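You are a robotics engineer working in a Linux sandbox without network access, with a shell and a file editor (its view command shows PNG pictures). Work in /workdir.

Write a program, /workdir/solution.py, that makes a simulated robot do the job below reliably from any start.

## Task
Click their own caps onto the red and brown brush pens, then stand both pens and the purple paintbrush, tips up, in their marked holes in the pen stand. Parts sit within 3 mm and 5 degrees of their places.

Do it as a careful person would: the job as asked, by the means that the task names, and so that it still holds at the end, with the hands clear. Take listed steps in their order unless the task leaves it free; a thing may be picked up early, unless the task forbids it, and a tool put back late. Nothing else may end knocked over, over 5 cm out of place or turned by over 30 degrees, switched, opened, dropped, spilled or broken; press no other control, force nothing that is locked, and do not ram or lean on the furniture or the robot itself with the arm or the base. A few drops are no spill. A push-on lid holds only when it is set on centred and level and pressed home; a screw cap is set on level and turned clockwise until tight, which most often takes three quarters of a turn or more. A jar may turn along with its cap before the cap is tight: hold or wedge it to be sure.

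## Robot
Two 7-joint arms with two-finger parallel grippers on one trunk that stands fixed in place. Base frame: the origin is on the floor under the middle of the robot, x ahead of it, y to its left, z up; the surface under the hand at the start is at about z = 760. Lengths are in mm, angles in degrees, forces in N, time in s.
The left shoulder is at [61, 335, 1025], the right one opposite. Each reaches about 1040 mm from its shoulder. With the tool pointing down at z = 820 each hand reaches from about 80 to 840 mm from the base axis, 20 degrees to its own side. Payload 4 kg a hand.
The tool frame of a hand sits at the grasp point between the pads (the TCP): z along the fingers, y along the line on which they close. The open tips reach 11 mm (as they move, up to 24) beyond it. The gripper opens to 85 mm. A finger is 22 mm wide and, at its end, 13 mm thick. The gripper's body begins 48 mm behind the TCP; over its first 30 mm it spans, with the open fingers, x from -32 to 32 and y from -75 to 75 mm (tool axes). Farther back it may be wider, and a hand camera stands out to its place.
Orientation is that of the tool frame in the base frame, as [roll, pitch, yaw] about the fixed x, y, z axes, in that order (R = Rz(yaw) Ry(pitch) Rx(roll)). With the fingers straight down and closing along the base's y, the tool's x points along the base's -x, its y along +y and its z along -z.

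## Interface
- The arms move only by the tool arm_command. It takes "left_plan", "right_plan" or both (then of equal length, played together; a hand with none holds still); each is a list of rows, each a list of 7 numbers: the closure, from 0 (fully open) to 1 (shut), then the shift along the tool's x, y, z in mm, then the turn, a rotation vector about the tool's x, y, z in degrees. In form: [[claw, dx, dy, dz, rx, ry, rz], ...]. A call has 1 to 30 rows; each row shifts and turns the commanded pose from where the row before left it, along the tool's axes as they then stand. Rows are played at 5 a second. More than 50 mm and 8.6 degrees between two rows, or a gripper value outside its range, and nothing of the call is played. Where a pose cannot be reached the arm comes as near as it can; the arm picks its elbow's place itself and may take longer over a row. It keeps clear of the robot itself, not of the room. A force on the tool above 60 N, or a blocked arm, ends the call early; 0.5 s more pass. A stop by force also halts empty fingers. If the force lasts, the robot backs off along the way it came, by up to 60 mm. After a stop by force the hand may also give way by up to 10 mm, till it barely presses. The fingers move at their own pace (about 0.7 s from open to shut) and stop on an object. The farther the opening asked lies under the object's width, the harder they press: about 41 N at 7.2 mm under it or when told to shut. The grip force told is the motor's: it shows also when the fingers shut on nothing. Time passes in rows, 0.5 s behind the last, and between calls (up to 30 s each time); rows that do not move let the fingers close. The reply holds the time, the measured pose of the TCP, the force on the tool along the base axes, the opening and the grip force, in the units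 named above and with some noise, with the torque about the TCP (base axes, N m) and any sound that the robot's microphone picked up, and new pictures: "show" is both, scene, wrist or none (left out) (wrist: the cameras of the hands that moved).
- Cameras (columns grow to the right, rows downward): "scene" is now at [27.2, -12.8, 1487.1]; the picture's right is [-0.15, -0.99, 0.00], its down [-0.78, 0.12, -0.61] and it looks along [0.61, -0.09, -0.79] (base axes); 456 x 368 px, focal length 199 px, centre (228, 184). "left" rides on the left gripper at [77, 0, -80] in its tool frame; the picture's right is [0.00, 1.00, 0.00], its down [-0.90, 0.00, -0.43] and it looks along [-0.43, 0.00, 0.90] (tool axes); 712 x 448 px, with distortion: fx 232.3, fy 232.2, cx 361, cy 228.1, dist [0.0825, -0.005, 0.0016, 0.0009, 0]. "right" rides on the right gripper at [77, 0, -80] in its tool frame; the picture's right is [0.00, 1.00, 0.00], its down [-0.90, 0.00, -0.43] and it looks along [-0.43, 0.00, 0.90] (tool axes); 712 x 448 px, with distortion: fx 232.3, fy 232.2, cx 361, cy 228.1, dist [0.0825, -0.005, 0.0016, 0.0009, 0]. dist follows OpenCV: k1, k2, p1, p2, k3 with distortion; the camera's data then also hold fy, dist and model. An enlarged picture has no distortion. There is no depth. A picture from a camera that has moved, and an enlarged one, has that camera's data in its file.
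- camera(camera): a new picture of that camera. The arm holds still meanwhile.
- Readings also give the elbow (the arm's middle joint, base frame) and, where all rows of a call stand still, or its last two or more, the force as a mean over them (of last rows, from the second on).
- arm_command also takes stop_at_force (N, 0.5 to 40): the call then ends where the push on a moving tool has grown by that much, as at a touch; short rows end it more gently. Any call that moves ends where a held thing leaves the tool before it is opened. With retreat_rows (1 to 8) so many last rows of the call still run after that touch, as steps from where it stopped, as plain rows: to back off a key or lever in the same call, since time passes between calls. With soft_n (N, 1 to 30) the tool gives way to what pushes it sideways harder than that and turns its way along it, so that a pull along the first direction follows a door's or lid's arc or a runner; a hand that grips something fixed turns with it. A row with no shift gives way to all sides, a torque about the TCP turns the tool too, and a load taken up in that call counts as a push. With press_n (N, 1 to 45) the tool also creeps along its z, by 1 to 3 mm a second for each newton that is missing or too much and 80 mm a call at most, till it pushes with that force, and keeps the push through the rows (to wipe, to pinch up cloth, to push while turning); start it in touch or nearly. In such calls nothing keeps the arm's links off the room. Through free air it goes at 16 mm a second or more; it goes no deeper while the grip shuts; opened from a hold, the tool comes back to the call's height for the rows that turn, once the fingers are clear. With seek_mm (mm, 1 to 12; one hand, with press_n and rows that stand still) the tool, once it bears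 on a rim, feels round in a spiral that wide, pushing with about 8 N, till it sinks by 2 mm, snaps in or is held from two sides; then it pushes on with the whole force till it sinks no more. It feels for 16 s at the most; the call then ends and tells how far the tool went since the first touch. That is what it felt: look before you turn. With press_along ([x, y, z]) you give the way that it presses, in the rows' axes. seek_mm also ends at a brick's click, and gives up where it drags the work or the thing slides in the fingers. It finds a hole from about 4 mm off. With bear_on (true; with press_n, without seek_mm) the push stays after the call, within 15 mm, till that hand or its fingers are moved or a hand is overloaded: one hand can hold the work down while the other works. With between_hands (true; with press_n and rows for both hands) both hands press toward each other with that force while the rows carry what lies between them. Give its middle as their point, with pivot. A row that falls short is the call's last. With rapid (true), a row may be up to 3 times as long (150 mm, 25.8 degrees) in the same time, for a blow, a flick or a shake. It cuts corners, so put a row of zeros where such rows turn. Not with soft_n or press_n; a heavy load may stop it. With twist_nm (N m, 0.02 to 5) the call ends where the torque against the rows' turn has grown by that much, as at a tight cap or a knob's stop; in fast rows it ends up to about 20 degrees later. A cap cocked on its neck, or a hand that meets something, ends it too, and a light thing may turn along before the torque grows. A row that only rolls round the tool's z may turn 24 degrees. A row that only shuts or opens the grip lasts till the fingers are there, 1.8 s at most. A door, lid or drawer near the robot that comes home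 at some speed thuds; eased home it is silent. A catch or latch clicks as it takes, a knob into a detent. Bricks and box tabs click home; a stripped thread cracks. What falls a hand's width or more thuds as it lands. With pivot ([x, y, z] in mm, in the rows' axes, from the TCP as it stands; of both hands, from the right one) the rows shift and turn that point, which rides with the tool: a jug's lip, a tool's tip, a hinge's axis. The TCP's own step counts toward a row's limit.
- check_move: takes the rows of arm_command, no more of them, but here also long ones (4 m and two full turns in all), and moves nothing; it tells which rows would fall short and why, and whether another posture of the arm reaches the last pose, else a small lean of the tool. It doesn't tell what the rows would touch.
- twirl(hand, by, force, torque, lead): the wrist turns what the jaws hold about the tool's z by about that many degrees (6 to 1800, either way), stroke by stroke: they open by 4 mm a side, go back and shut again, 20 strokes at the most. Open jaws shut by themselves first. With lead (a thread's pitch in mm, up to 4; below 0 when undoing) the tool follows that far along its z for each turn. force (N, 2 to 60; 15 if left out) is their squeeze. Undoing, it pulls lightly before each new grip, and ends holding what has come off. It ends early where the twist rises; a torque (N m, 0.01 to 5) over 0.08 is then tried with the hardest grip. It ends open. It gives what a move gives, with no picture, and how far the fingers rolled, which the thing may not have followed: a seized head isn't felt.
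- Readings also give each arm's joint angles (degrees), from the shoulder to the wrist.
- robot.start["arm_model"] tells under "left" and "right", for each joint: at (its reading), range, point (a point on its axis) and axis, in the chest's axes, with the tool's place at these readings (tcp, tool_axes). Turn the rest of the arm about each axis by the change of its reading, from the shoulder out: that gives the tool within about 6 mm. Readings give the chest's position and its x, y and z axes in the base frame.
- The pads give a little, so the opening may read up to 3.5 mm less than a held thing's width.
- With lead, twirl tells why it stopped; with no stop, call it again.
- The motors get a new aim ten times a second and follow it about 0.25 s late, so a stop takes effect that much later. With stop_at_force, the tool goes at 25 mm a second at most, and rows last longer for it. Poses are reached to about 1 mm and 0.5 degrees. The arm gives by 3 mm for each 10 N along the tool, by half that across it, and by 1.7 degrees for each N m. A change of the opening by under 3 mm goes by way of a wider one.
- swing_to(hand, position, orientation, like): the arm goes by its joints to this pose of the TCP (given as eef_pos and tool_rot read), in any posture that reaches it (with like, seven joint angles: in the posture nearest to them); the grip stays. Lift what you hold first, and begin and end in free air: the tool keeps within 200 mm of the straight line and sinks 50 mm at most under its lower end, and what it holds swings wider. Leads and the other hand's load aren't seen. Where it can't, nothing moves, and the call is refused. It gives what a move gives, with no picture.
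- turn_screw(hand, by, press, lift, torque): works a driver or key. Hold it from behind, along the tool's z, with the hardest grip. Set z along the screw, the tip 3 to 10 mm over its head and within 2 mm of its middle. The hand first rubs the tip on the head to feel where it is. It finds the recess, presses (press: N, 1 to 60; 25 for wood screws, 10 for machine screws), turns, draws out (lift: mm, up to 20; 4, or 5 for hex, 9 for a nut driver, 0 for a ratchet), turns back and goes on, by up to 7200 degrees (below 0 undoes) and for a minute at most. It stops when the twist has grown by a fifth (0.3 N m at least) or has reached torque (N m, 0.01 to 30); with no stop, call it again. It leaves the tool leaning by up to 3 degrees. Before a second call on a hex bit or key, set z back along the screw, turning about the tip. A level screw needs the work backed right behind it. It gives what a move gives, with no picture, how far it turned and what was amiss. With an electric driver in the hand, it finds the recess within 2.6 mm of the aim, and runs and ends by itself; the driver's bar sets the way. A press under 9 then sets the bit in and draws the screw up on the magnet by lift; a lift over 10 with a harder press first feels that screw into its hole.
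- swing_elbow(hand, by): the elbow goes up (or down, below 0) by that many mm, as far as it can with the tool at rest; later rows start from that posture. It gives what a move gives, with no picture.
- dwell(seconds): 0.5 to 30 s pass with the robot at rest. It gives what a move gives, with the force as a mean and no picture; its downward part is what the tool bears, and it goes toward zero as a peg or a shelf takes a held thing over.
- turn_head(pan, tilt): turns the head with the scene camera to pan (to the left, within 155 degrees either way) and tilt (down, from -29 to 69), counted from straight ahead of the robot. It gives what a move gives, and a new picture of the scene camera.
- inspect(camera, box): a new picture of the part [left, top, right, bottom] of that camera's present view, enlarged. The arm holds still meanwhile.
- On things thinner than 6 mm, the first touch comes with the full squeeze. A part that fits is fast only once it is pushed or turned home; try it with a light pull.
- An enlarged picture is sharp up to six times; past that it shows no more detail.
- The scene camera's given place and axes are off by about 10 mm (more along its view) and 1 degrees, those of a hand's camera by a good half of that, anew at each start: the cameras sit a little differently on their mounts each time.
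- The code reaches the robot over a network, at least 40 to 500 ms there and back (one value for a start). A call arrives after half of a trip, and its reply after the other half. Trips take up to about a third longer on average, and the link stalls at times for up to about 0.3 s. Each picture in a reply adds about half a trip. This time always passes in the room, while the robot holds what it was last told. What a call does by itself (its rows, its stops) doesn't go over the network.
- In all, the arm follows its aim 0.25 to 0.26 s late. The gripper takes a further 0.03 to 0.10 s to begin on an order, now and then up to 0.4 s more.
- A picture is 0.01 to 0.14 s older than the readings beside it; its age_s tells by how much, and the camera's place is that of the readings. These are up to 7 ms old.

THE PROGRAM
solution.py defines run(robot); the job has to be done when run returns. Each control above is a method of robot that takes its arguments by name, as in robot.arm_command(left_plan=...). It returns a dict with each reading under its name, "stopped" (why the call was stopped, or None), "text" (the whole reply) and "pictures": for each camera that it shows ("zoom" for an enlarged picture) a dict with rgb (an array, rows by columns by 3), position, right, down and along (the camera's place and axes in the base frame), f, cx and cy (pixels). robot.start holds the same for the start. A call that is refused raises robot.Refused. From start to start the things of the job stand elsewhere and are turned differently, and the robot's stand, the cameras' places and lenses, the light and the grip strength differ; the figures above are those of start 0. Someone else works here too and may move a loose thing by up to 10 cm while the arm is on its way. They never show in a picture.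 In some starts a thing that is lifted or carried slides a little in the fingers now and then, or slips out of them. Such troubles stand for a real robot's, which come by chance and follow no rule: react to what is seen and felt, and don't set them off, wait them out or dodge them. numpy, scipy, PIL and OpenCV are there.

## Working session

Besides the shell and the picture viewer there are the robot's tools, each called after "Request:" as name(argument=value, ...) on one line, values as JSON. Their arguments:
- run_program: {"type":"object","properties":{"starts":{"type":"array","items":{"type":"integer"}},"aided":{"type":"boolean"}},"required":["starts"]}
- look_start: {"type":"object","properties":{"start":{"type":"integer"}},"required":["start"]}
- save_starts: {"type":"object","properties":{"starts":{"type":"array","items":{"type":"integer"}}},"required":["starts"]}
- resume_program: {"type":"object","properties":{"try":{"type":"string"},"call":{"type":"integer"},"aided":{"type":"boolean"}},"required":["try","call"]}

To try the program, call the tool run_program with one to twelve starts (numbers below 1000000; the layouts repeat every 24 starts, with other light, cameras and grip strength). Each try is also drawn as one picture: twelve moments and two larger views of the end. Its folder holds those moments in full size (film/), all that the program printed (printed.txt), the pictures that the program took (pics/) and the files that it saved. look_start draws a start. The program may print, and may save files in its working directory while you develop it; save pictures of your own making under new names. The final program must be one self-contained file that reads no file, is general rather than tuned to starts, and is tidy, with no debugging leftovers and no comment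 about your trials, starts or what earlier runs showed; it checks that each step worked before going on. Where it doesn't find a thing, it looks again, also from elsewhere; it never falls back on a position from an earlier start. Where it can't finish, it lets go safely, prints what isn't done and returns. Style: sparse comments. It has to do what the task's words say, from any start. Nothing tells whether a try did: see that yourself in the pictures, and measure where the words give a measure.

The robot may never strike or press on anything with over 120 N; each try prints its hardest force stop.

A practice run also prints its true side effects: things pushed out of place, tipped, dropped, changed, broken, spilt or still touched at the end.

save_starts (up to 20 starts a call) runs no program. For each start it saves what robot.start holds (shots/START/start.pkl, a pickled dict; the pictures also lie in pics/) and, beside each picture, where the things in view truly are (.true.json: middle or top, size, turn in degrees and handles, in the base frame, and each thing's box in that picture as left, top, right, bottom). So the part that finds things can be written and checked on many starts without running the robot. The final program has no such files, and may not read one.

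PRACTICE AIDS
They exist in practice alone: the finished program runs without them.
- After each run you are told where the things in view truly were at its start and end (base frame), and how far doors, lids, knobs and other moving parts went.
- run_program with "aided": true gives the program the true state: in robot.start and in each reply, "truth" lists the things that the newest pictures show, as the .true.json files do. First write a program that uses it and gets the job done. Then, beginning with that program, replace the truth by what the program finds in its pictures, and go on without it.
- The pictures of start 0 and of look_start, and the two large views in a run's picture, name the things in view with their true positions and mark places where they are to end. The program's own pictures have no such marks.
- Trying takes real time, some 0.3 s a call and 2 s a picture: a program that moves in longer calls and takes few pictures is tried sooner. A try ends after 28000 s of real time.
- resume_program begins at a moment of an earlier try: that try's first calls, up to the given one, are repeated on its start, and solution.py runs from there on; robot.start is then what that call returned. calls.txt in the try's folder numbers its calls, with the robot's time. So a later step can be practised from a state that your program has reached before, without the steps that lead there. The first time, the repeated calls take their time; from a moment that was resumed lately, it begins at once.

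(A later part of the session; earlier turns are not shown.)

```bash
cd /workdir; ls; ls dev; cat build.sh; cat dev/p0_base.py dev/p1_view.py
```

```text
__pycache__
build.sh
cams.py
dev
m.png
m2.png
pics
runs
shots
solution.py
start0
tab.py
a1.py
a2.py
a3.py
a4.py
a5.py
b1.py
b10.py
b2.py
b3.py
b4.py
b5.py
b6.py
b7.py
b8.py
b9.py
c1.py
dbg.py
lg.sh
lib.py
m3.pkl
mont.py
mounts.pkl
p0_base.py
p1_view.py
p3_find.py
p4_hand.py
p5_job.py
strips.pkl
x2.py
x3.py
x4.py
x4head.py
x5.py
x6.py
x7.py
xlib.py
#!/bin/bash
cd /workdir; cat dev/p0_base.py dev/p1_view.py dev/p3_find.py dev/p4_hand.py dev/p5_job.py "$@" > solution.py; python3 -m py_compile solution.py && wc -l solution.py
import dataclasses
import functools
import itertools

import cv2
import numpy as np
from scipy import ndimage
from scipy.optimize import least_squares
from scipy.spatial.transform import Rotation

X, Y, Z = np.eye(3)


class Trouble(Exception):
    """A step didn't work; the caller may look again and retry."""


class Dropped(Trouble):
    def __init__(self, rod):
        super().__init__(f"the {rod} slipped out of the fingers")
        self.rod = rod


def unit(v):
    return np.asarray(v, float) / (np.linalg.norm(v) + 1e-12)


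def turn(axis, degrees):
    return cv2.Rodrigues(unit(axis) * np.radians(degrees))[0]


def turn_vector(R):
    return Rotation.from_matrix(R).as_rotvec(degrees=True)


def angle(a, b):
    return np.degrees(np.arccos(np.clip(unit(a) @ unit(b), -1, 1)))


def heading(degrees):
    return turn(Z, degrees) @ X


def flat(v):
    return np.array([v[0], v[1], 0.0])


def frame(x, z):
    """Axes with this x, and z as near to the given one as can be."""
    x = unit(x)
    z = unit(z - (z @ x) * x)
    return np.column_stack([x, np.cross(z, x), z])


def downward(x, pitch=0):
    """Tool axes with the fingers down and the camera toward x; a positive pitch points them forward."""
    return frame(flat(x), -Z) @ turn(Y, pitch)


def listed(v):
    return [float(a) for a in v]


# ---------------------------------------------------------------- arms

def finger_reach(gap):
    """How far the fingertips stand out beyond the TCP."""
    return 24 - 13 * (np.clip(gap, 0, 85) / 85) ** 2.7


class Chain:
    """An arm's joints: forward kinematics and a choice of roomy postures."""

    def __init__(self, model, origin, axes):
        self.at = np.array(model["at"])
        self.limits = np.array(model["range"])
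        self.axes = np.array(model["axis"]) @ axes
        self.points = np.array(model["point"]) @ axes + origin
        self.tcp = np.array(model["tcp"]) @ axes + origin
        self.tool = (np.array(model["tool_axes"]) @ axes).T
        tcp, self.upright_tool, points, straight = self.forward(np.zeros(7))
        self.signs = np.sign([a[1] if i % 2 else a[2] for i, a in enumerate(straight)])
        self.shoulder = np.array([*points[0, :2], points[1, 2]])
        self.lengths = np.diff([*points[1::2, 2], tcp[2]])
        self.side = np.sign(self.shoulder[1])

    def forward(self, q):
        R, t, points, axes = np.eye(3), np.zeros(3), [], []
        for axis, point, change in zip(self.axes, self.points, q - self.at):
            points.append(R @ point + t)
            axes.append(R @ axis)
            step = turn(axis, change)
            t, R = t + R @ (point - step @ point), R @ step
        return R @ self.tcp + t, R @ self.tool, np.array(points), axes

    def postures(self, p, R):
        """Joint angles that reach a pose, each with a cost for being cramped."""
        upper, fore, hand = self.lengths
        wrist = p - hand * R[:, 2]
        span = np.linalg.norm(wrist - self.shoulder)
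        if not 265 < span < upper + fore - 6:
            return []
        line = (wrist - self.shoulder) / span
        along = (upper ** 2 - fore ** 2 + span ** 2) / (2 * span)
        up = unit(Z - line[2] * line)
        found = []
        for swivel in range(-20, 81, 10):
            out = turn(line, -self.side * swivel) @ up
            elbow = self.shoulder + along * line + np.sqrt(upper ** 2 - along ** 2) * out
            u = (elbow - self.shoulder) / upper
            q1, q2 = np.degrees([np.arctan2(u[1], u[0]), np.arccos(u[2])])
            if abs(q1) > 125:
                q1, q2 = q1 - np.copysign(180, q1), -q2
            A = turn(Z, q1) @ turn(Y, q2)
            f = A.T @ (wrist - elbow) / fore
            q3, q4 = np.degrees([np.arctan2(f[1], f[0]), np.arccos(f[2])])
            B = (A @ turn(Z, q3) @ turn(Y, q4)).T @ R @ self.upright_tool.T
            q5, q7 = np.degrees([np.arctan2(B[1, 2], B[0, 2]), np.arctan2(B[2, 1], -B[2, 0])])
            q6 = np.degrees(np.arccos(np.clip(B[2, 2], -1, 1)))
            for wrist_angles in ((q5, q6, q7), (q5 % 360 - 180, -q6, q7 % 360 - 180)):
                q = np.array([q1, q2, q3, q4, *wrist_angles]) * self.signs
                room = np.minimum(q - self.limits[:, 0], self.limits[:, 1] - q)
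                if room.min() > 4 and elbow[2] > self.shoulder[2] - 20:
                    cost = ((swivel - 25) / 40) ** 2 + 6 * (np.maximum(0, 1 - room / 25) ** 2).sum()
                    cost += 6 * max(0, 1 - q6 / 30) ** 2 + 4 * max(0, 1 - abs(q2) / 15) ** 2
                    found.append((cost + (q[4] / 120) ** 4, q))
        return found

    def balls(self, q, gap):
        """Spheres (x, y, z, radius) that cover the gripper, its camera, the wrist and the forearm."""
        p, R, points, _ = self.forward(q)
        half = gap / 2
        fingers = [(0, side * y, z, r) for side in (-1, 1) for y, z, r in (
            (half + 6, finger_reach(gap) - 10, 13), (half + 7, -6, 14), (half + 12, -24, 17),
            (half + 18, -42, 20), (half / 2 + 30, -65, 22))]
        balls = np.array(fingers + [(0, 0, -85, 42), (77, 0, -82, 22), (45, 0, -105, 28)]
                         + [(0, 0, z, 48) for z in (-130, -180, -230, -280)], float)
        balls[:, :3] = p + balls[:, :3] @ R.T
        return np.vstack([balls, np.column_stack([np.linspace(points[5], points[3], 6), np.full(6, 55)])])


# ---------------------------------------------------------------- pictures

class Mount:
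    """What is learnt about a hand camera: its mounting error and the colour it gives the desk."""

    def __init__(self):
        self.shift, self.twist = np.zeros(3), np.eye(3)
        self.wood = np.zeros(3, np.float32)


def box_points(low, high):
    return np.array(list(itertools.product(*np.linspace(low, high, 4).T)))


def gripper_boxes(p, R, gap):
    """Point clouds whose hulls enclose the fingers, their links and the palm."""
    half, reach = gap / 2, finger_reach(gap)
    finger = [((-12.5, half - 1, reach - 42), (12.5, half + 16, reach + 1.5)),
              ((-16, half + 4, reach - 62), (16, half + 30, reach - 36)),
              ((-21, 8, -75), (21, half + 36, reach - 55))]
    clouds = [box_points(*box) * [1, side, 1] for box in finger for side in (-1, 1)]
    return [p + cloud @ R.T for cloud in clouds + [box_points((-39, -45, -140), (39, 45, -62))]]


class View:
    """A picture with its corrected camera pose; the grippers in it are masked."""

    def __init__(self, picture, mount, grippers):
        self.rgb, self.mount, self.grippers = picture["rgb"], mount, grippers
        self.told_p = np.array(picture["position"], float)
        self.told_R = frame(np.array(picture["right"]), np.array(picture["along"]))
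        self.K = np.array([[picture["f"], 0, picture["cx"] - 0.5],
                           [0, picture.get("fy", picture["f"]), picture["cy"] - 0.5], [0, 0, 1]])
        self.dist = np.array(picture.get("dist", np.zeros(5)), float)

    @property
    def p(self):
        return self.told_p + self.told_R @ self.mount.shift

    @property
    def R(self):
        return self.told_R @ self.mount.twist

    def clear(self):
        mask = np.zeros(self.rgb.shape[:2], np.uint8)
        mask[2:-2, 2:-2] = 1
        for cloud in self.grippers:
            ahead = cloud[(cloud - self.p) @ self.R[:, 2] > 5]
            if len(ahead) > 2:
                cv2.fillConvexPoly(mask, cv2.convexHull(self.project(ahead).astype(np.int32)), 0)
        return mask

    def project(self, points):
        local = (np.asarray(points) - self.p) @ self.R
        depth = np.maximum(local[..., 2], 1e-3)
        x, y = (np.clip(local[..., i] / depth, -2.5, 2.5) for i in (0, 1))
        k1, k2, p1, p2, k3 = self.dist
        r = x * x + y * y
        gain = 1 + r * (k1 + r * (k2 + r * k3))
        u = x * gain + 2 * p1 * x * y + p2 * (r + 2 * x * x)
        v = y * gain + 2 * p2 * x * y + p1 * (r + 2 * y * y)
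        return np.stack([u, v], -1) * np.diag(self.K)[:2] + self.K[:2, 2]

    def bearings(self, pixels):
        """Camera-frame rays (z = 1) through these pixels."""
        pixels = np.asarray(pixels, float).reshape(-1, 1, 2)
        xy = cv2.undistortPointsIter(pixels, self.K, self.dist, None, None, (3, 30, 1e-8))[:, 0]
        return np.column_stack([xy, np.ones(len(xy))])

    def on_level(self, pixels, z):
        rays = self.bearings(pixels) @ self.R.T
        return self.p + rays * ((z - self.p[2]) / np.minimum(rays[:, 2:], -1e-3))

    def grain(self, point):
        """The size of a pixel at that place."""
        return (point - self.p) @ self.R[:, 2] / self.K[0, 0]

    def sample(self, points):
        """Tones (log red/green, log green, log blue/green, all 0 on wood) at a grid of places, and which are seen."""
        u, v = np.moveaxis(self.project(points).astype(np.float32), -1, 0)
        rgb = cv2.remap(self.rgb.astype(np.float32), u, v, cv2.INTER_LINEAR, borderMode=cv2.BORDER_REPLICATE)
        tones = np.log(rgb + 8)
        tones[..., ::2] -= tones[..., 1:2]
        return tones - self.mount.wood, cv2.remap(self.clear, u, v, cv2.INTER_NEAREST) > 0


def ground(centre, half, pitch, z):
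    steps = np.arange(-half, half + 0.01, pitch)
    return np.stack([*np.meshgrid(centre[0] + steps, centre[1] + steps), np.full((len(steps),) * 2, z)], -1)


def meet(origins_a, rays_a, origins_b, rays_b):
    """Where rays a pass nearest to rays b."""
    normal = np.cross(rays_a, rays_b)
    reach = (np.cross(origins_b - origins_a, rays_b) * normal).sum(-1) / ((normal ** 2).sum(-1) + 1e-12)
    return origins_a + rays_a * reach[..., None]


def calibrate(views, mount, level):
    """Fits a camera's mounting error and colour cast to several views of the desk; gives the desk's height."""
    sift = cv2.SIFT_create(2000, contrastThreshold=0.015, enable_precise_upscale=True)
    features = []
    for view in views:
        grey = cv2.cvtColor(view.rgb, cv2.COLOR_RGB2GRAY)
        keys, codes = sift.detectAndCompute(cv2.normalize(grey, None, 0, 255, cv2.NORM_MINMAX), None)
        features.append((np.array([k.pt for k in keys]), codes))
    pairs = []
    for i, j in itertools.combinations(range(len(views)), 2):
        matches = np.array([(a.queryIdx, a.trainIdx)
                            for a, b in cv2.BFMatcher().knnMatch(features[i][1], features[j][1], k=2)
                            if a.distance < 0.75 * b.distance])
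        if len(matches) < 10 or np.linalg.norm(views[i].p - views[j].p) < 30:
            continue
        a, b = features[i][0][matches[:, 0]], features[j][0][matches[:, 1]]
        good = np.linalg.norm(views[i].on_level(a, level) - views[j].on_level(b, level), axis=1) < 30
        good &= np.linalg.norm(a - b, axis=1) > 3
        if good.sum() >= 10:
            pairs.append(np.column_stack([np.tile([i, j], (good.sum(), 1)),
                                          views[i].bearings(a[good]), views[j].bearings(b[good])]))
    if len(pairs) < 6:
        raise Trouble("too few features to calibrate a hand camera")
    pairs = np.vstack(pairs)
    first, second = pairs[:, :2].astype(int).T
    told_p, told_R = np.array([v.told_p for v in views]), np.array([v.told_R for v in views])

    def rays(x):
        p, R = told_p + told_R @ x[:3], told_R @ Rotation.from_rotvec(x[3:], degrees=True).as_matrix()
        return (p[first], np.einsum("nij,nj->ni", R[first], pairs[:, 2:5]),
                p[second], np.einsum("nij,nj->ni", R[second], pairs[:, 5:8]))

    def misses(x):
        pa, a, pb, b = rays(x)
        spread = np.hypot(*(np.linalg.norm(np.cross(r, pb - pa), axis=1) for r in (a, b)))
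        return views[0].K[0, 0] * (np.cross(a, b) * (pb - pa)).sum(1) / spread

    x = least_squares(misses, np.zeros(6), loss="soft_l1").x
    x = least_squares(misses, x, loss="cauchy", f_scale=0.4).x
    mount.shift, mount.twist = x[:3], Rotation.from_rotvec(x[3:], degrees=True).as_matrix()
    heights = meet(*rays(x))[abs(misses(x)) < 0.5, 2]
    levels = np.arange(level - 25, level + 25, 0.25)
    density = np.exp(-0.5 * ((heights - levels[:, None]) / 0.8) ** 2).sum(1)
    peaks = (density == ndimage.maximum_filter1d(density, 13)) & (density > 0.3 * density.max())
    level = levels[peaks][0]
    samples = [view.sample(ground(view.p, 300, 6, level)) for view in views]
    mount.wood = mount.wood + np.median(np.vstack([tones[seen] for tones, seen in samples]), 0)
    return level
```

```bash
cd /workdir; cat dev/p3_find.py
```

```text
# ---------------------------------------------------------------- pens, caps and brush

SHOULDER = 93.3
OUTLINES = {
    "pen": ([0, 3, 35, SHOULDER, 93.4, 109, 114, 119.5, 131], [4.4, 4.55, 5.1, 5.1, 4.3, 4.3, 3.2, 2.7, 0.3]),
    "cap": ([0, 1.5, 46], [5.4, 6.0, 6.0]),
    "capped pen": ([0, 3, 35, SHOULDER, 93.4, 139.4], [4.4, 4.55, 5.1, 5.1, 6.0, 6.0]),
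    "paintbrush": ([0, 50, 90, 105, 137.5, 171, 180, 187], [2.8, 3.3, 3.65, 3.65, 2.5, 2.1, 2.0, 0.3]),
}
BODIES = {"pen": (2, 118), "cap": (2, 45), "capped pen": (2, 138), "paintbrush": (2, 137)}

# A finish is three tones followed by the leeway of each.
PLASTIC = {"red": (1.4, -1.55, 0.14, 0.6, 0.8, 0.3), "brown": (0.35, -1.2, -0.07, 0.24, 0.8, 0.25),
           "purple": (0.11, -1.2, 0.3, 0.18, 0.7, 0.25)}
NIB = {"red": (0.66, -1.7, 0.13, 0.33, 0.8, 0.3), "brown": (0.17, -1.6, 0.1, 0.19, 0.8, 0.3)}
BLACK, WHITE_PRINT = (-0.1, -1.3, 0.16, 0.17, 0.9, 0.25), (-0.11, -0.8, 0.15, 0.17, 1.8, 0.25)
GOLD, GOLD_PRINT = (0.22, -0.3, -0.4, 0.25, 0.8, 0.45), (0.15, -0.8, 0, 0.2, 1.2, 0.7)
COPPER, HAIR = (0.2, -0.5, -0.25, 0.2, 1.0, 0.35), (0.15, -1.0, -0.15, 0.25, 1.0, 0.5)
DESK = (0, -0.15, 0, 0.5, 0.9, 2.0)


@dataclasses.dataclass
class Rod:
    """A long thing. Stations count in mm from its butt, or from a cap's closed end."""
    kind: str
    colour: str
    base: np.ndarray = None
    along: np.ndarray = None
    match: float = 0.0

    @property
    def length(self):
        return OUTLINES[self.kind][0][-1]

    @property
    def middle(self):
        return self.at(self.length / 2)

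    @property
    def bands(self):
        """Finishes along the rod, each with the station where it ends."""
        own = PLASTIC[self.colour]
        if self.kind == "cap":
            return [(46, own)]
        if self.kind == "paintbrush":
            rings = [band for s in (6.2, 11.2, 16.2) for band in ((s, own), (s + 3.2, GOLD))]
            return rings + [(46, own), (101, GOLD_PRINT), (137.5, own), (171, COPPER), (185, HAIR)]
        barrel = [(3, own), (24, BLACK), (80, WHITE_PRINT), (88.5, BLACK), (90.2, own)]
        if self.kind == "pen":
            return barrel + [(119.2, BLACK), (130, NIB[self.colour])]
        return barrel + [(SHOULDER, BLACK), (139.4, own)]

    def at(self, stations):
        return self.base + np.multiply.outer(stations, self.along)

    def radius(self, stations):
        return np.interp(stations, *OUTLINES[self.kind])

    def but(self, **changes):
        return dataclasses.replace(self, **changes)

    def carried(self, p, R):
        """The rod after a turn by R and a shift by p."""
        return self.but(base=p + R @ self.base, along=R @ self.along)

    def reversed(self):
        return self.but(base=self.at(self.length), along=-self.along)

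    def __str__(self):
        return f"{self.colour} {self.kind}"


def ink(tones):
    """0 on wood; about 1.5 and more on black and on coloured plastic."""
    return 2 * np.maximum(tones[..., 0], 0) - tones[..., 1]


def sight(view, rod, span, reach):
    """Follows the rod's two edges in a view.

    Gives the direction across it, its offsets that way at the span's ends, and the edges' mean strength.
    """
    stations = np.linspace(*span, min(int(span[1] - span[0]), 60))
    across = unit(np.cross(rod.along, rod.middle - view.p))
    step = 0.2 if reach < 5 else 0.4
    lateral = np.arange(-reach - 9, reach + 9.01, step)
    tones, seen = view.sample(rod.at(stations)[:, None] + lateral[:, None] * across)
    blur = max(0.4, step, 0.5 * view.grain(rod.middle))
    gain = np.hypot(blur, 1.2 * view.grain(rod.middle)) / step
    slope = ndimage.gaussian_filter1d(np.exp(-0.5 * ink(tones)), blur / step, axis=1, order=1)
    slope = np.tanh(slope * gain / 0.15) * ndimage.minimum_filter1d(seen, 5, axis=1)
    rows, share, radii = np.arange(len(stations)), np.linspace(0, 1, len(stations)), rod.radius(stations)
    best = np.zeros(2)
    for width, pitch in ((reach, 2 * step), (0.5, 0.0625)):
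        trials = np.arange(-width, width + 1e-6, pitch)
        first, last = np.meshgrid(best[0] + trials, best[1] + trials)
        centres = first[..., None] * (1 - share) + last[..., None] * share - lateral[0]
        grid = np.broadcast_to(rows, centres.shape)
        a, b = (side * ndimage.map_coordinates(slope, [grid, (centres + side * radii) / step], order=1)
                for side in (-1, 1))
        scores = ((a + b) / 4 + np.minimum(a, b) / 2).mean(-1)
        best = np.array([first.flat[scores.argmax()], last.flat[scores.argmax()]])
    return across, best, scores.max()


def align(rod, views, reach, span=None):
    """Moves the rod sideways onto its edges in the views; with one view it keeps its height."""
    span = np.array(span or BODIES[rod.kind], float)
    up = unit(Z - rod.along[2] * rod.along)
    for width in (reach, 1.6):
        across, offsets, strengths = map(np.array, zip(*(sight(view, rod, span, width) for view in views)))
        holds = [rod.along, up] if len(views) == 1 else [rod.along]
        moves = np.linalg.lstsq(np.vstack([across, holds]), np.vstack([offsets, np.zeros((len(holds), 2))]),
                                rcond=0.1)[0]
        first, last = rod.at(span) + moves.T
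        along = unit(last - first)
        rod = rod.but(base=first - span[0] * along, along=along)
    return rod.but(match=strengths.min())


def slide(rod, view, reach):
    """Moves the rod lengthwise onto its colour bands in a view; also gives the mm of it that don't match."""
    step, margin = 0.5, 8
    stations = np.arange(-margin - reach, rod.length + margin + reach + 0.01, step)
    radii = rod.radius(stations)[:, None]
    to_eye = view.p - rod.at(stations)
    ahead = to_eye @ rod.along
    out = to_eye[0] - ahead[0] * rod.along
    facing = unit(out)
    lateral = np.array([-0.3, 0, 0.3])[:, None, None] * np.cross(rod.along, facing)
    tones, seen = view.sample(rod.at(stations) + radii * (0.95 * facing + lateral))
    tones, seen = tones.mean(0), seen.all(0)

    model = stations[int(reach / step):len(stations) - int(reach / step)]
    ends, finishes = map(np.array, zip(*rod.bands))
    slant = np.interp([0, rod.length], stations, ahead) / np.linalg.norm(out)
    start = 2 * rod.radius(0) * min(slant[0], 0)
    ends = np.array([start, *ends[:-1], ends[-1] + 2 * rod.radius(rod.length) * max(slant[1], 0)])
    finish = np.vstack([DESK, finishes, DESK])[np.searchsorted(ends, model)]
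    finish = ndimage.gaussian_filter1d(finish, (0.2 + 0.8 * view.grain(rod.middle)) / step, axis=0)
    expected, leeway = finish[:, :3], finish[:, 3:] + 1.5 * abs(np.gradient(finish[:, :3], axis=0))
    windows = np.lib.stride_tricks.sliding_window_view
    misses = (((windows(tones, len(model), axis=0) - expected.T) / leeway.T) ** 2).sum(1)
    misses = np.where(windows(seen, len(model)), 1 - np.exp(-misses ** 2), 0.3).sum(1) * step
    shifts = np.arange(len(misses)) * step - reach
    best = np.argmin(misses + 0.02 * abs(shifts))
    return rod.but(base=rod.at(shifts[best])), misses[best]


def trace(rod, views, reach, span=None, play=None):
    """Fits the rod to the views, sideways and lengthwise; `match` tells how well it fits."""
    rod = align(rod, views, reach, span)
    rod, miss = min((slide(rod, view, play or 2 * reach) for view in views), key=lambda fit: fit[1])
    rod = align(rod, views, 1.6, span)
    return rod.but(match=min(rod.match / 0.45, 1) * np.exp(-miss / (55 if rod.kind == "paintbrush" else 28)))


def search(view, rod, level, count=8):
    """Likely places of this rod lying anywhere in the view, best first."""
    pitch, (first, last) = 1.5, BODIES[rod.kind]
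    radius = rod.radius(rod.length / 2)
    centre = view.on_level(np.array(view.rgb.shape[1::-1]) / 2, level)[0]
    grid = ground(centre, min(400 * view.grain(centre), 360), pitch, level + radius)
    tones, seen = view.sample(grid)
    red, blue = tones[..., 0], tones[..., 2]
    own = PLASTIC[rod.colour]
    off_hue = {"cap": np.maximum(0.6 * own[0] - red, red - 1.5 * own[0]), "pen": red - 0.2, "capped pen": 0 * red,
               "paintbrush": np.maximum(abs(red - own[0]) - 0.15, 0.1 - blue)}[rod.kind]
    likeness = np.clip(ink(tones) - 0.3, 0, 0.6) / 0.6 * np.exp(-(np.maximum(off_hue, 0) / 0.15) ** 2) * seen
    likeness = cv2.morphologyEx(likeness.astype(np.float32), cv2.MORPH_CLOSE, np.ones((3, 3)))
    size, half = len(grid), int(round(radius / pitch))
    bar = np.ones(int((last - first) / pitch) | 1)
    bar = np.concatenate([[-0.04] * 5, bar / len(bar), [-0.04] * 5])
    best, headings = np.zeros((size, size), np.float32), np.zeros((size, size))
    for degrees in range(0, 180, 3):
        spin = cv2.getRotationMatrix2D(((size - 1) / 2,) * 2, degrees, 1)
        streaks = cv2.sepFilter2D(cv2.warpAffine(likeness, spin, (size, size)), -1, bar, np.ones(1))
        flanks = [np.maximum(np.roll(streaks, side * (half + 2), 0), 0) for side in (-1, 1)]
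        score = cv2.blur(streaks, (1, 2 * half - 1)) - 0.7 * np.minimum(*flanks) - 0.3 * np.maximum(*flanks)
        score = cv2.warpAffine(score, spin, (size, size), flags=cv2.INTER_LINEAR | cv2.WARP_INVERSE_MAP)
        headings[score > best] = degrees
        best = np.maximum(best, score)
    found = []
    for _ in range(count):
        i = np.unravel_index(best.argmax(), best.shape)
        if best[i] < 0.25:
            break
        along = heading(headings[i])
        offsets = grid - grid[i]
        best[(abs(offsets @ along) < 0.6 * last) & (abs(offsets @ np.cross(Z, along)) < radius + 1.5)] = 0
        fit = max((trace(rod.but(base=grid[i] - way * (first + last) / 2, along=way), [view], 6, play=30)
                   for way in (along, -along)), key=lambda fit: fit.match)
        if rod.kind == "pen":
            twin = fit.but(colour="red" if rod.colour == "brown" else "brown")
            pointed = sight(view, fit, (110, 127), 0.8)[2] > 0.25
            if not pointed or slide(twin, view, 3)[1] < slide(fit, view, 3)[1]:
                fit.match *= 0.6
        found.append(fit)
    return sorted(found, key=lambda fit: -fit.match)


def hollowness(view, cap):
    """How much darker than its side the cap's forward end looks."""
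    across = unit(np.cross(cap.along, Z))
    up = np.cross(across, cap.along)
    a, b = (offsets[..., None] for offsets in np.meshgrid(*[np.linspace(-2, 2, 7)] * 2))
    end, side = (np.median(view.sample(points)[0][..., :2].sum(-1)) for points in (
        cap.at(cap.length) + a * across + (b + 1) * up, cap.at(36) + 3 * a * cap.along + 1.5 * b * across + 5.5 * up))
    return side - end


def clutter(view, points):
    """Where a level grid of places shows something other than bare wood, and which of them are seen."""
    tones, seen = view.sample(points)
    red, green, blue = np.moveaxis(cv2.GaussianBlur(tones, (0, 0), 0.8), -1, 0)
    strange = np.hypot(red / 0.12, blue / np.where(blue > 0, 0.11, 0.26)) + np.maximum(-green - 0.7, 0) / 0.3
    return (strange > 1) & seen, seen


# ---------------------------------------------------------------- pen stand

RINGS = {"red": PLASTIC["red"], "brown": PLASTIC["brown"], "purple": (0.41, -1.05, 0.8, 0.3, 0.8, 0.35)}
RING_RADIUS, STAND_HEIGHT = 14, 42


def likeness_to(tones, finish):
    return np.exp(-(((tones - np.float32(finish[:3])) / np.float32(finish[3:])) ** 2).sum(-1) ** 2)


def find_rings(view, top):
    """The centres of the stand's three marked holes by colour, or None."""
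    pitch = 1.5
    centre = view.on_level(np.array(view.rgb.shape[1::-1]) / 2, top)[0]
    grid = ground(centre, min(400 * view.grain(centre), 360), pitch, top)
    tones, seen = view.sample(grid)
    r = np.linalg.norm(ground([0, 0], 21, pitch, 0), axis=-1)
    ring, surround = ((low < r) & (r < high) for low, high in ((9, 13), (16, 20)))
    light = cv2.filter2D(np.float32(ink(tones) < 0.5), -1, surround / surround.sum())
    choices = []
    for finish in RINGS.values():
        score = cv2.filter2D(likeness_to(tones, finish) * seen, -1, ring / ring.sum()) * light
        peaks = (score == ndimage.maximum_filter(score, 15)) & (score > 0.3)
        choices.append(sorted(zip(score[peaks], grid[peaks]), key=lambda peak: -peak[0])[:5])
    best, found = 0, None
    for triple in itertools.product(*choices):
        scores, centres = zip(*triple)
        near, second, far = sorted(np.linalg.norm(a - b) for a, b in itertools.combinations(centres, 2))
        if 34 < near and second < 50 and near + second - far < 1.5 and sum(scores) > best:
            best, found = sum(scores), dict(zip(RINGS, centres))
    return found


def fit_ring(view, centre, colour):
    """A ring's centre from its outer edge, on the level given."""
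    spokes = np.array([heading(degrees) for degrees in range(0, 360, 4)])
    for reach in (5, 1.5):
        radii = RING_RADIUS + np.arange(-reach, reach + 0.01, 0.1)
        tones, seen = view.sample(centre + spokes[:, None] * radii[:, None])
        slope = ndimage.gaussian_filter1d(np.exp(-0.5 * ink(tones)), 4, axis=1, order=1) * seen
        own = likeness_to(view.sample(centre + spokes[:, None] * (radii[:, None] - 2))[0], RINGS[colour])
        strength = slope * own
        clean = strength.max(1) > 0.5 * np.percentile(strength.max(1), 75)
        if clean.sum() < 35 or strength.max() < 0.01:
            raise Trouble(f"the {colour} ring can't be made out")
        edge = (spokes * radii[strength.argmax(1)][:, None])[clean, :2]
        x = least_squares(lambda x: np.linalg.norm(edge - x[:2], axis=1) - x[2], [0, 0, RING_RADIUS],
                          loss="soft_l1" if reach > 2 else "cauchy", f_scale=0.2).x
        centre = centre + [x[0], x[1], 0]
    return centre
```

```bash
cd /workdir; cat dev/p4_hand.py
```

```text
# ---------------------------------------------------------------- hands

class Rig:
    """The robot with its latest readings, and what its hands have to keep clear of."""

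    def __init__(self, robot):
        self.robot, self.reading = robot, dict(robot.start)
        self.level = 760.0
        self.obstacles = np.zeros((0, 4))
        self.hands = [Hand(self, name) for name in ("left", "right")]

    def call(self, control, **arguments):
        reply = getattr(self.robot, control)(**arguments)
        self.reading.update(reply)
        return reply

    def view(self, picture, hand):
        return View(picture, hand.mount, [box for h in self.hands for box in gripper_boxes(h.p, h.R, h.gap)])


class Hand:
    """One arm with its gripper and camera. `load` is the rod that it holds, in the tool's frame."""

    def __init__(self, rig, name):
        start = rig.reading
        self.rig, self.name, self.closure, self.load = rig, name, 0.0, None
        self.chain = Chain(start["arm_model"][name], np.array(start["chest position"]),
                           np.array(start["chest axes"]))
        self.mount = Mount()
        self.lens = dict(start["pictures"][name])
        self.lens["position"] = np.array(self.lens["position"]) - self.p
        self.lens.update({key: self.R.T @ self.lens[key] for key in ("position", "right", "along")})

    def read(self, key):
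        return np.array(self.rig.reading[f"{self.name}_{key}"], float)

    @property
    def p(self):
        return self.read("eef_pos")

    @property
    def R(self):
        return Rotation.from_euler("xyz", self.read("tool_rot"), degrees=True).as_matrix()

    @property
    def q(self):
        return self.read("joint angles")

    @property
    def gap(self):
        return float(self.read("finger_gap"))

    @property
    def held(self):
        return self.load.carried(self.p, self.R)

    def note(self, rod):
        """Remembers where the held rod sits in the fingers."""
        self.load = rod.carried(-self.R.T @ self.p, self.R.T)

    def check_load(self):
        if self.load and self.gap < 3:
            lost, self.load = self.held, None
            raise Dropped(lost)

    # planning

    def posture(self, p, R):
        """The best joint angles for a pose and their cost, which is infinite if it's out of reach."""
        found = [(cost + abs(q - self.q).max() / 150, q) for cost, q in self.chain.postures(p, R)]
        return min(found, key=lambda entry: entry[0], default=(np.inf, None))

    def clearance(self, q, gap=None, others=True):
        """How far the hand and its load would keep from the desk, the stand and the other arm."""
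        balls = self.chain.balls(q, self.gap if gap is None else gap)
        if self.load:
            rod = self.load.carried(*self.chain.forward(q)[:2])
            balls = np.vstack([balls, np.column_stack([rod.at(np.linspace(0, rod.length, 9)), np.full(9, 7)])])
        things = np.vstack([self.rig.obstacles] + [hand.chain.balls(hand.q, hand.gap) for hand in self.rig.hands
                                                   if others and hand is not self])
        gaps = np.linalg.norm(balls[:, None, :3] - things[:, :3], axis=-1) - balls[:, 3:] - things[:, 3]
        return gaps.min(initial=500), (balls[:, 2] - balls[:, 3]).min() - self.rig.level

    def leg(self, start, end, depth=3):
        """Postures up to `end` between which the joints keep the tool near a straight line."""
        (a, *_), (b, *_), (middle, R, *_) = (self.chain.forward(q) for q in (start, end, (start + end) / 2))
        if depth and np.linalg.norm(middle - (a + b) / 2) > 12:
            found = [q for _, q in self.chain.postures((a + b) / 2, R)]
            q = min(found, key=lambda q: abs(q - (start + end) / 2).max(), default=None)
            if q is not None and abs(q - (start + end) / 2).max() < 45:
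                return self.leg(start, q, depth - 1) + self.leg(q, end, depth - 1)
        return [end]

    def route(self, goal, headroom):
        """Postures on the way to the goal, no higher than it takes to keep clear."""
        ends = [self.chain.forward(q)[:2] for q in (self.q, goal)]
        wanted = np.min([self.clearance(self.q), self.clearance(goal), (30, headroom)], 0) - 5
        best = None
        for altitude in self.rig.level + np.array([0, 90, 150, 210, 280]):
            raised = [min((q for _, q in self.chain.postures(np.array([*p[:2], altitude]), R)),
                          key=lambda q: abs(q - near).max(), default=None)
                      for (p, R), near in zip(ends, (self.q, goal)) if p[2] < altitude - 10]
            stops = [self.q] + [q for q in raised if q is not None] + [goal]
            path = [q for a, b in zip(stops, stops[1:]) for q in self.leg(a, b)]
            room = np.min([self.clearance(q) for a, b in zip([self.q] + path, path)
                           for q in np.linspace(a, b, 2 + int(abs(b - a).max() / 4))], 0)
            lack = (wanted - room).max()
            if best is None or lack < best[0]:
                best = lack, path
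            if lack <= 0:
                break
        if best[0] > 20:
            raise Trouble(f"no clear way for the {self.name} hand")
        return best[1]

    # moving

    def swing(self, p, R, like=None):
        """A short move by the joints, which ends more exactly than rows do."""
        try:
            reply = self.rig.call("swing_to", hand=self.name, position=listed(p),
                                  orientation=listed(Rotation.from_matrix(R).as_euler("xyz", degrees=True)),
                                  like=listed(self.q if like is None else like))
            stopped = reply["stopped"]
        except self.rig.robot.Refused:
            stopped = self.move(p, R)
        self.check_load()
        if stopped or np.linalg.norm(self.p - p) > 8:
            raise Trouble(f"the {self.name} hand didn't get there: {stopped}")

    def travel(self, p, R, headroom=40):
        goal = self.posture(p, R)[1]
        if goal is None:
            raise Trouble(f"a pose is out of the {self.name} hand's reach")
        for q in self.route(goal, headroom)[:-1]:
            self.swing(*self.chain.forward(q)[:2], q)
        self.swing(p, R, goal)

    def move(self, p, R=None, speed=100, rest=0, **options):
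        """A straight move by rows; gives the reason if it was cut short."""
        shift = p - self.p
        spin = np.zeros(3) if R is None else turn_vector(self.R.T @ R)
        count = int(np.ceil(max(5 * np.linalg.norm(shift) / speed, np.linalg.norm(spin) / 8, 1)))
        axes = (self.R @ turn(spin, np.linalg.norm(spin) * k / count) for k in range(count))
        return self.play([[*A.T @ shift / count, *spin / count] for A in axes] + [[0] * 6] * rest, **options)

    def play(self, steps, **options):
        rows = [listed([self.closure, *step]) for step in steps]
        for i in range(0, len(rows), 30):
            reply = self.rig.call("arm_command", **{self.name + "_plan": rows[i:i + 30]}, **options)
            self.check_load()
            if reply["stopped"] or "out of reach" in reply["text"]:
                return reply["stopped"] or "out of reach"
        return None

    def open_to(self, gap):
        closure = float(np.clip(1 - gap / 85, 0, 1))
        if closure != self.closure:
            self.closure, self.load = closure, None
            self.play([[0] * 6] * 2)

    def park(self):
        side = self.chain.side
        place = np.array([330, side * 480, self.rig.level + 270])
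        if np.linalg.norm(self.p - place) > 10:
            self.travel(place, downward(heading(180 + side * 20)), 110)

    # looking

    def picture(self, points=None):
        """The camera's whole view, or the part round these places enlarged."""
        if points is None:
            return self.rig.view(self.rig.call("camera", camera=self.name)["pictures"][self.name], self)
        whole = dict(self.lens, **{key: self.R @ self.lens[key] for key in ("position", "right", "along")})
        whole["position"] = whole["position"] + self.p
        pixels = View(whole, self.mount, []).project(points)
        size = np.array(whole["rgb"].shape[1::-1])
        low = np.clip(pixels.min(0) - 12, 0, size - 70)
        high = np.clip(pixels.max(0) + 12, low + 70, size)
        reply = self.rig.call("inspect", camera=self.name, box=[int(v) for v in (*low, *high)])
        return self.rig.view(reply["pictures"]["zoom"], self)

    def vantage(self, target, distance, outlooks, aims=((-0.17, 0, 1),), headroom=100):
        """The cheapest pose that puts the camera at that distance from the target, along one of the outlooks."""
        eye = self.lens["position"]
        options = []
        for outlook, aim, roll in itertools.product(outlooks, map(unit, aims), range(0, 360, 30)):
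            R = frame(-outlook, heading(roll)) @ frame(aim, X).T
            p = target + distance * outlook - R @ eye
            cost, q = self.posture(p, R)
            if q is not None:
                options.append((cost + (angle(R[:, 2], -Z) / 30) ** 2, p, R, q))
        for cost, p, R, q in sorted(options, key=lambda option: option[0]):
            if (np.array(self.clearance(q, 85)) > (25, headroom)).all():
                return cost, p, R
        return np.inf, None, None

    def look_from(self, target, distance, outlooks, **options):
        cost, p, R = self.vantage(target, distance, outlooks, **options)
        if p is None:
            raise Trouble(f"the {self.name} hand can't get a view")
        self.open_to(85)
        self.travel(p, R, options.get("headroom", 100))
```

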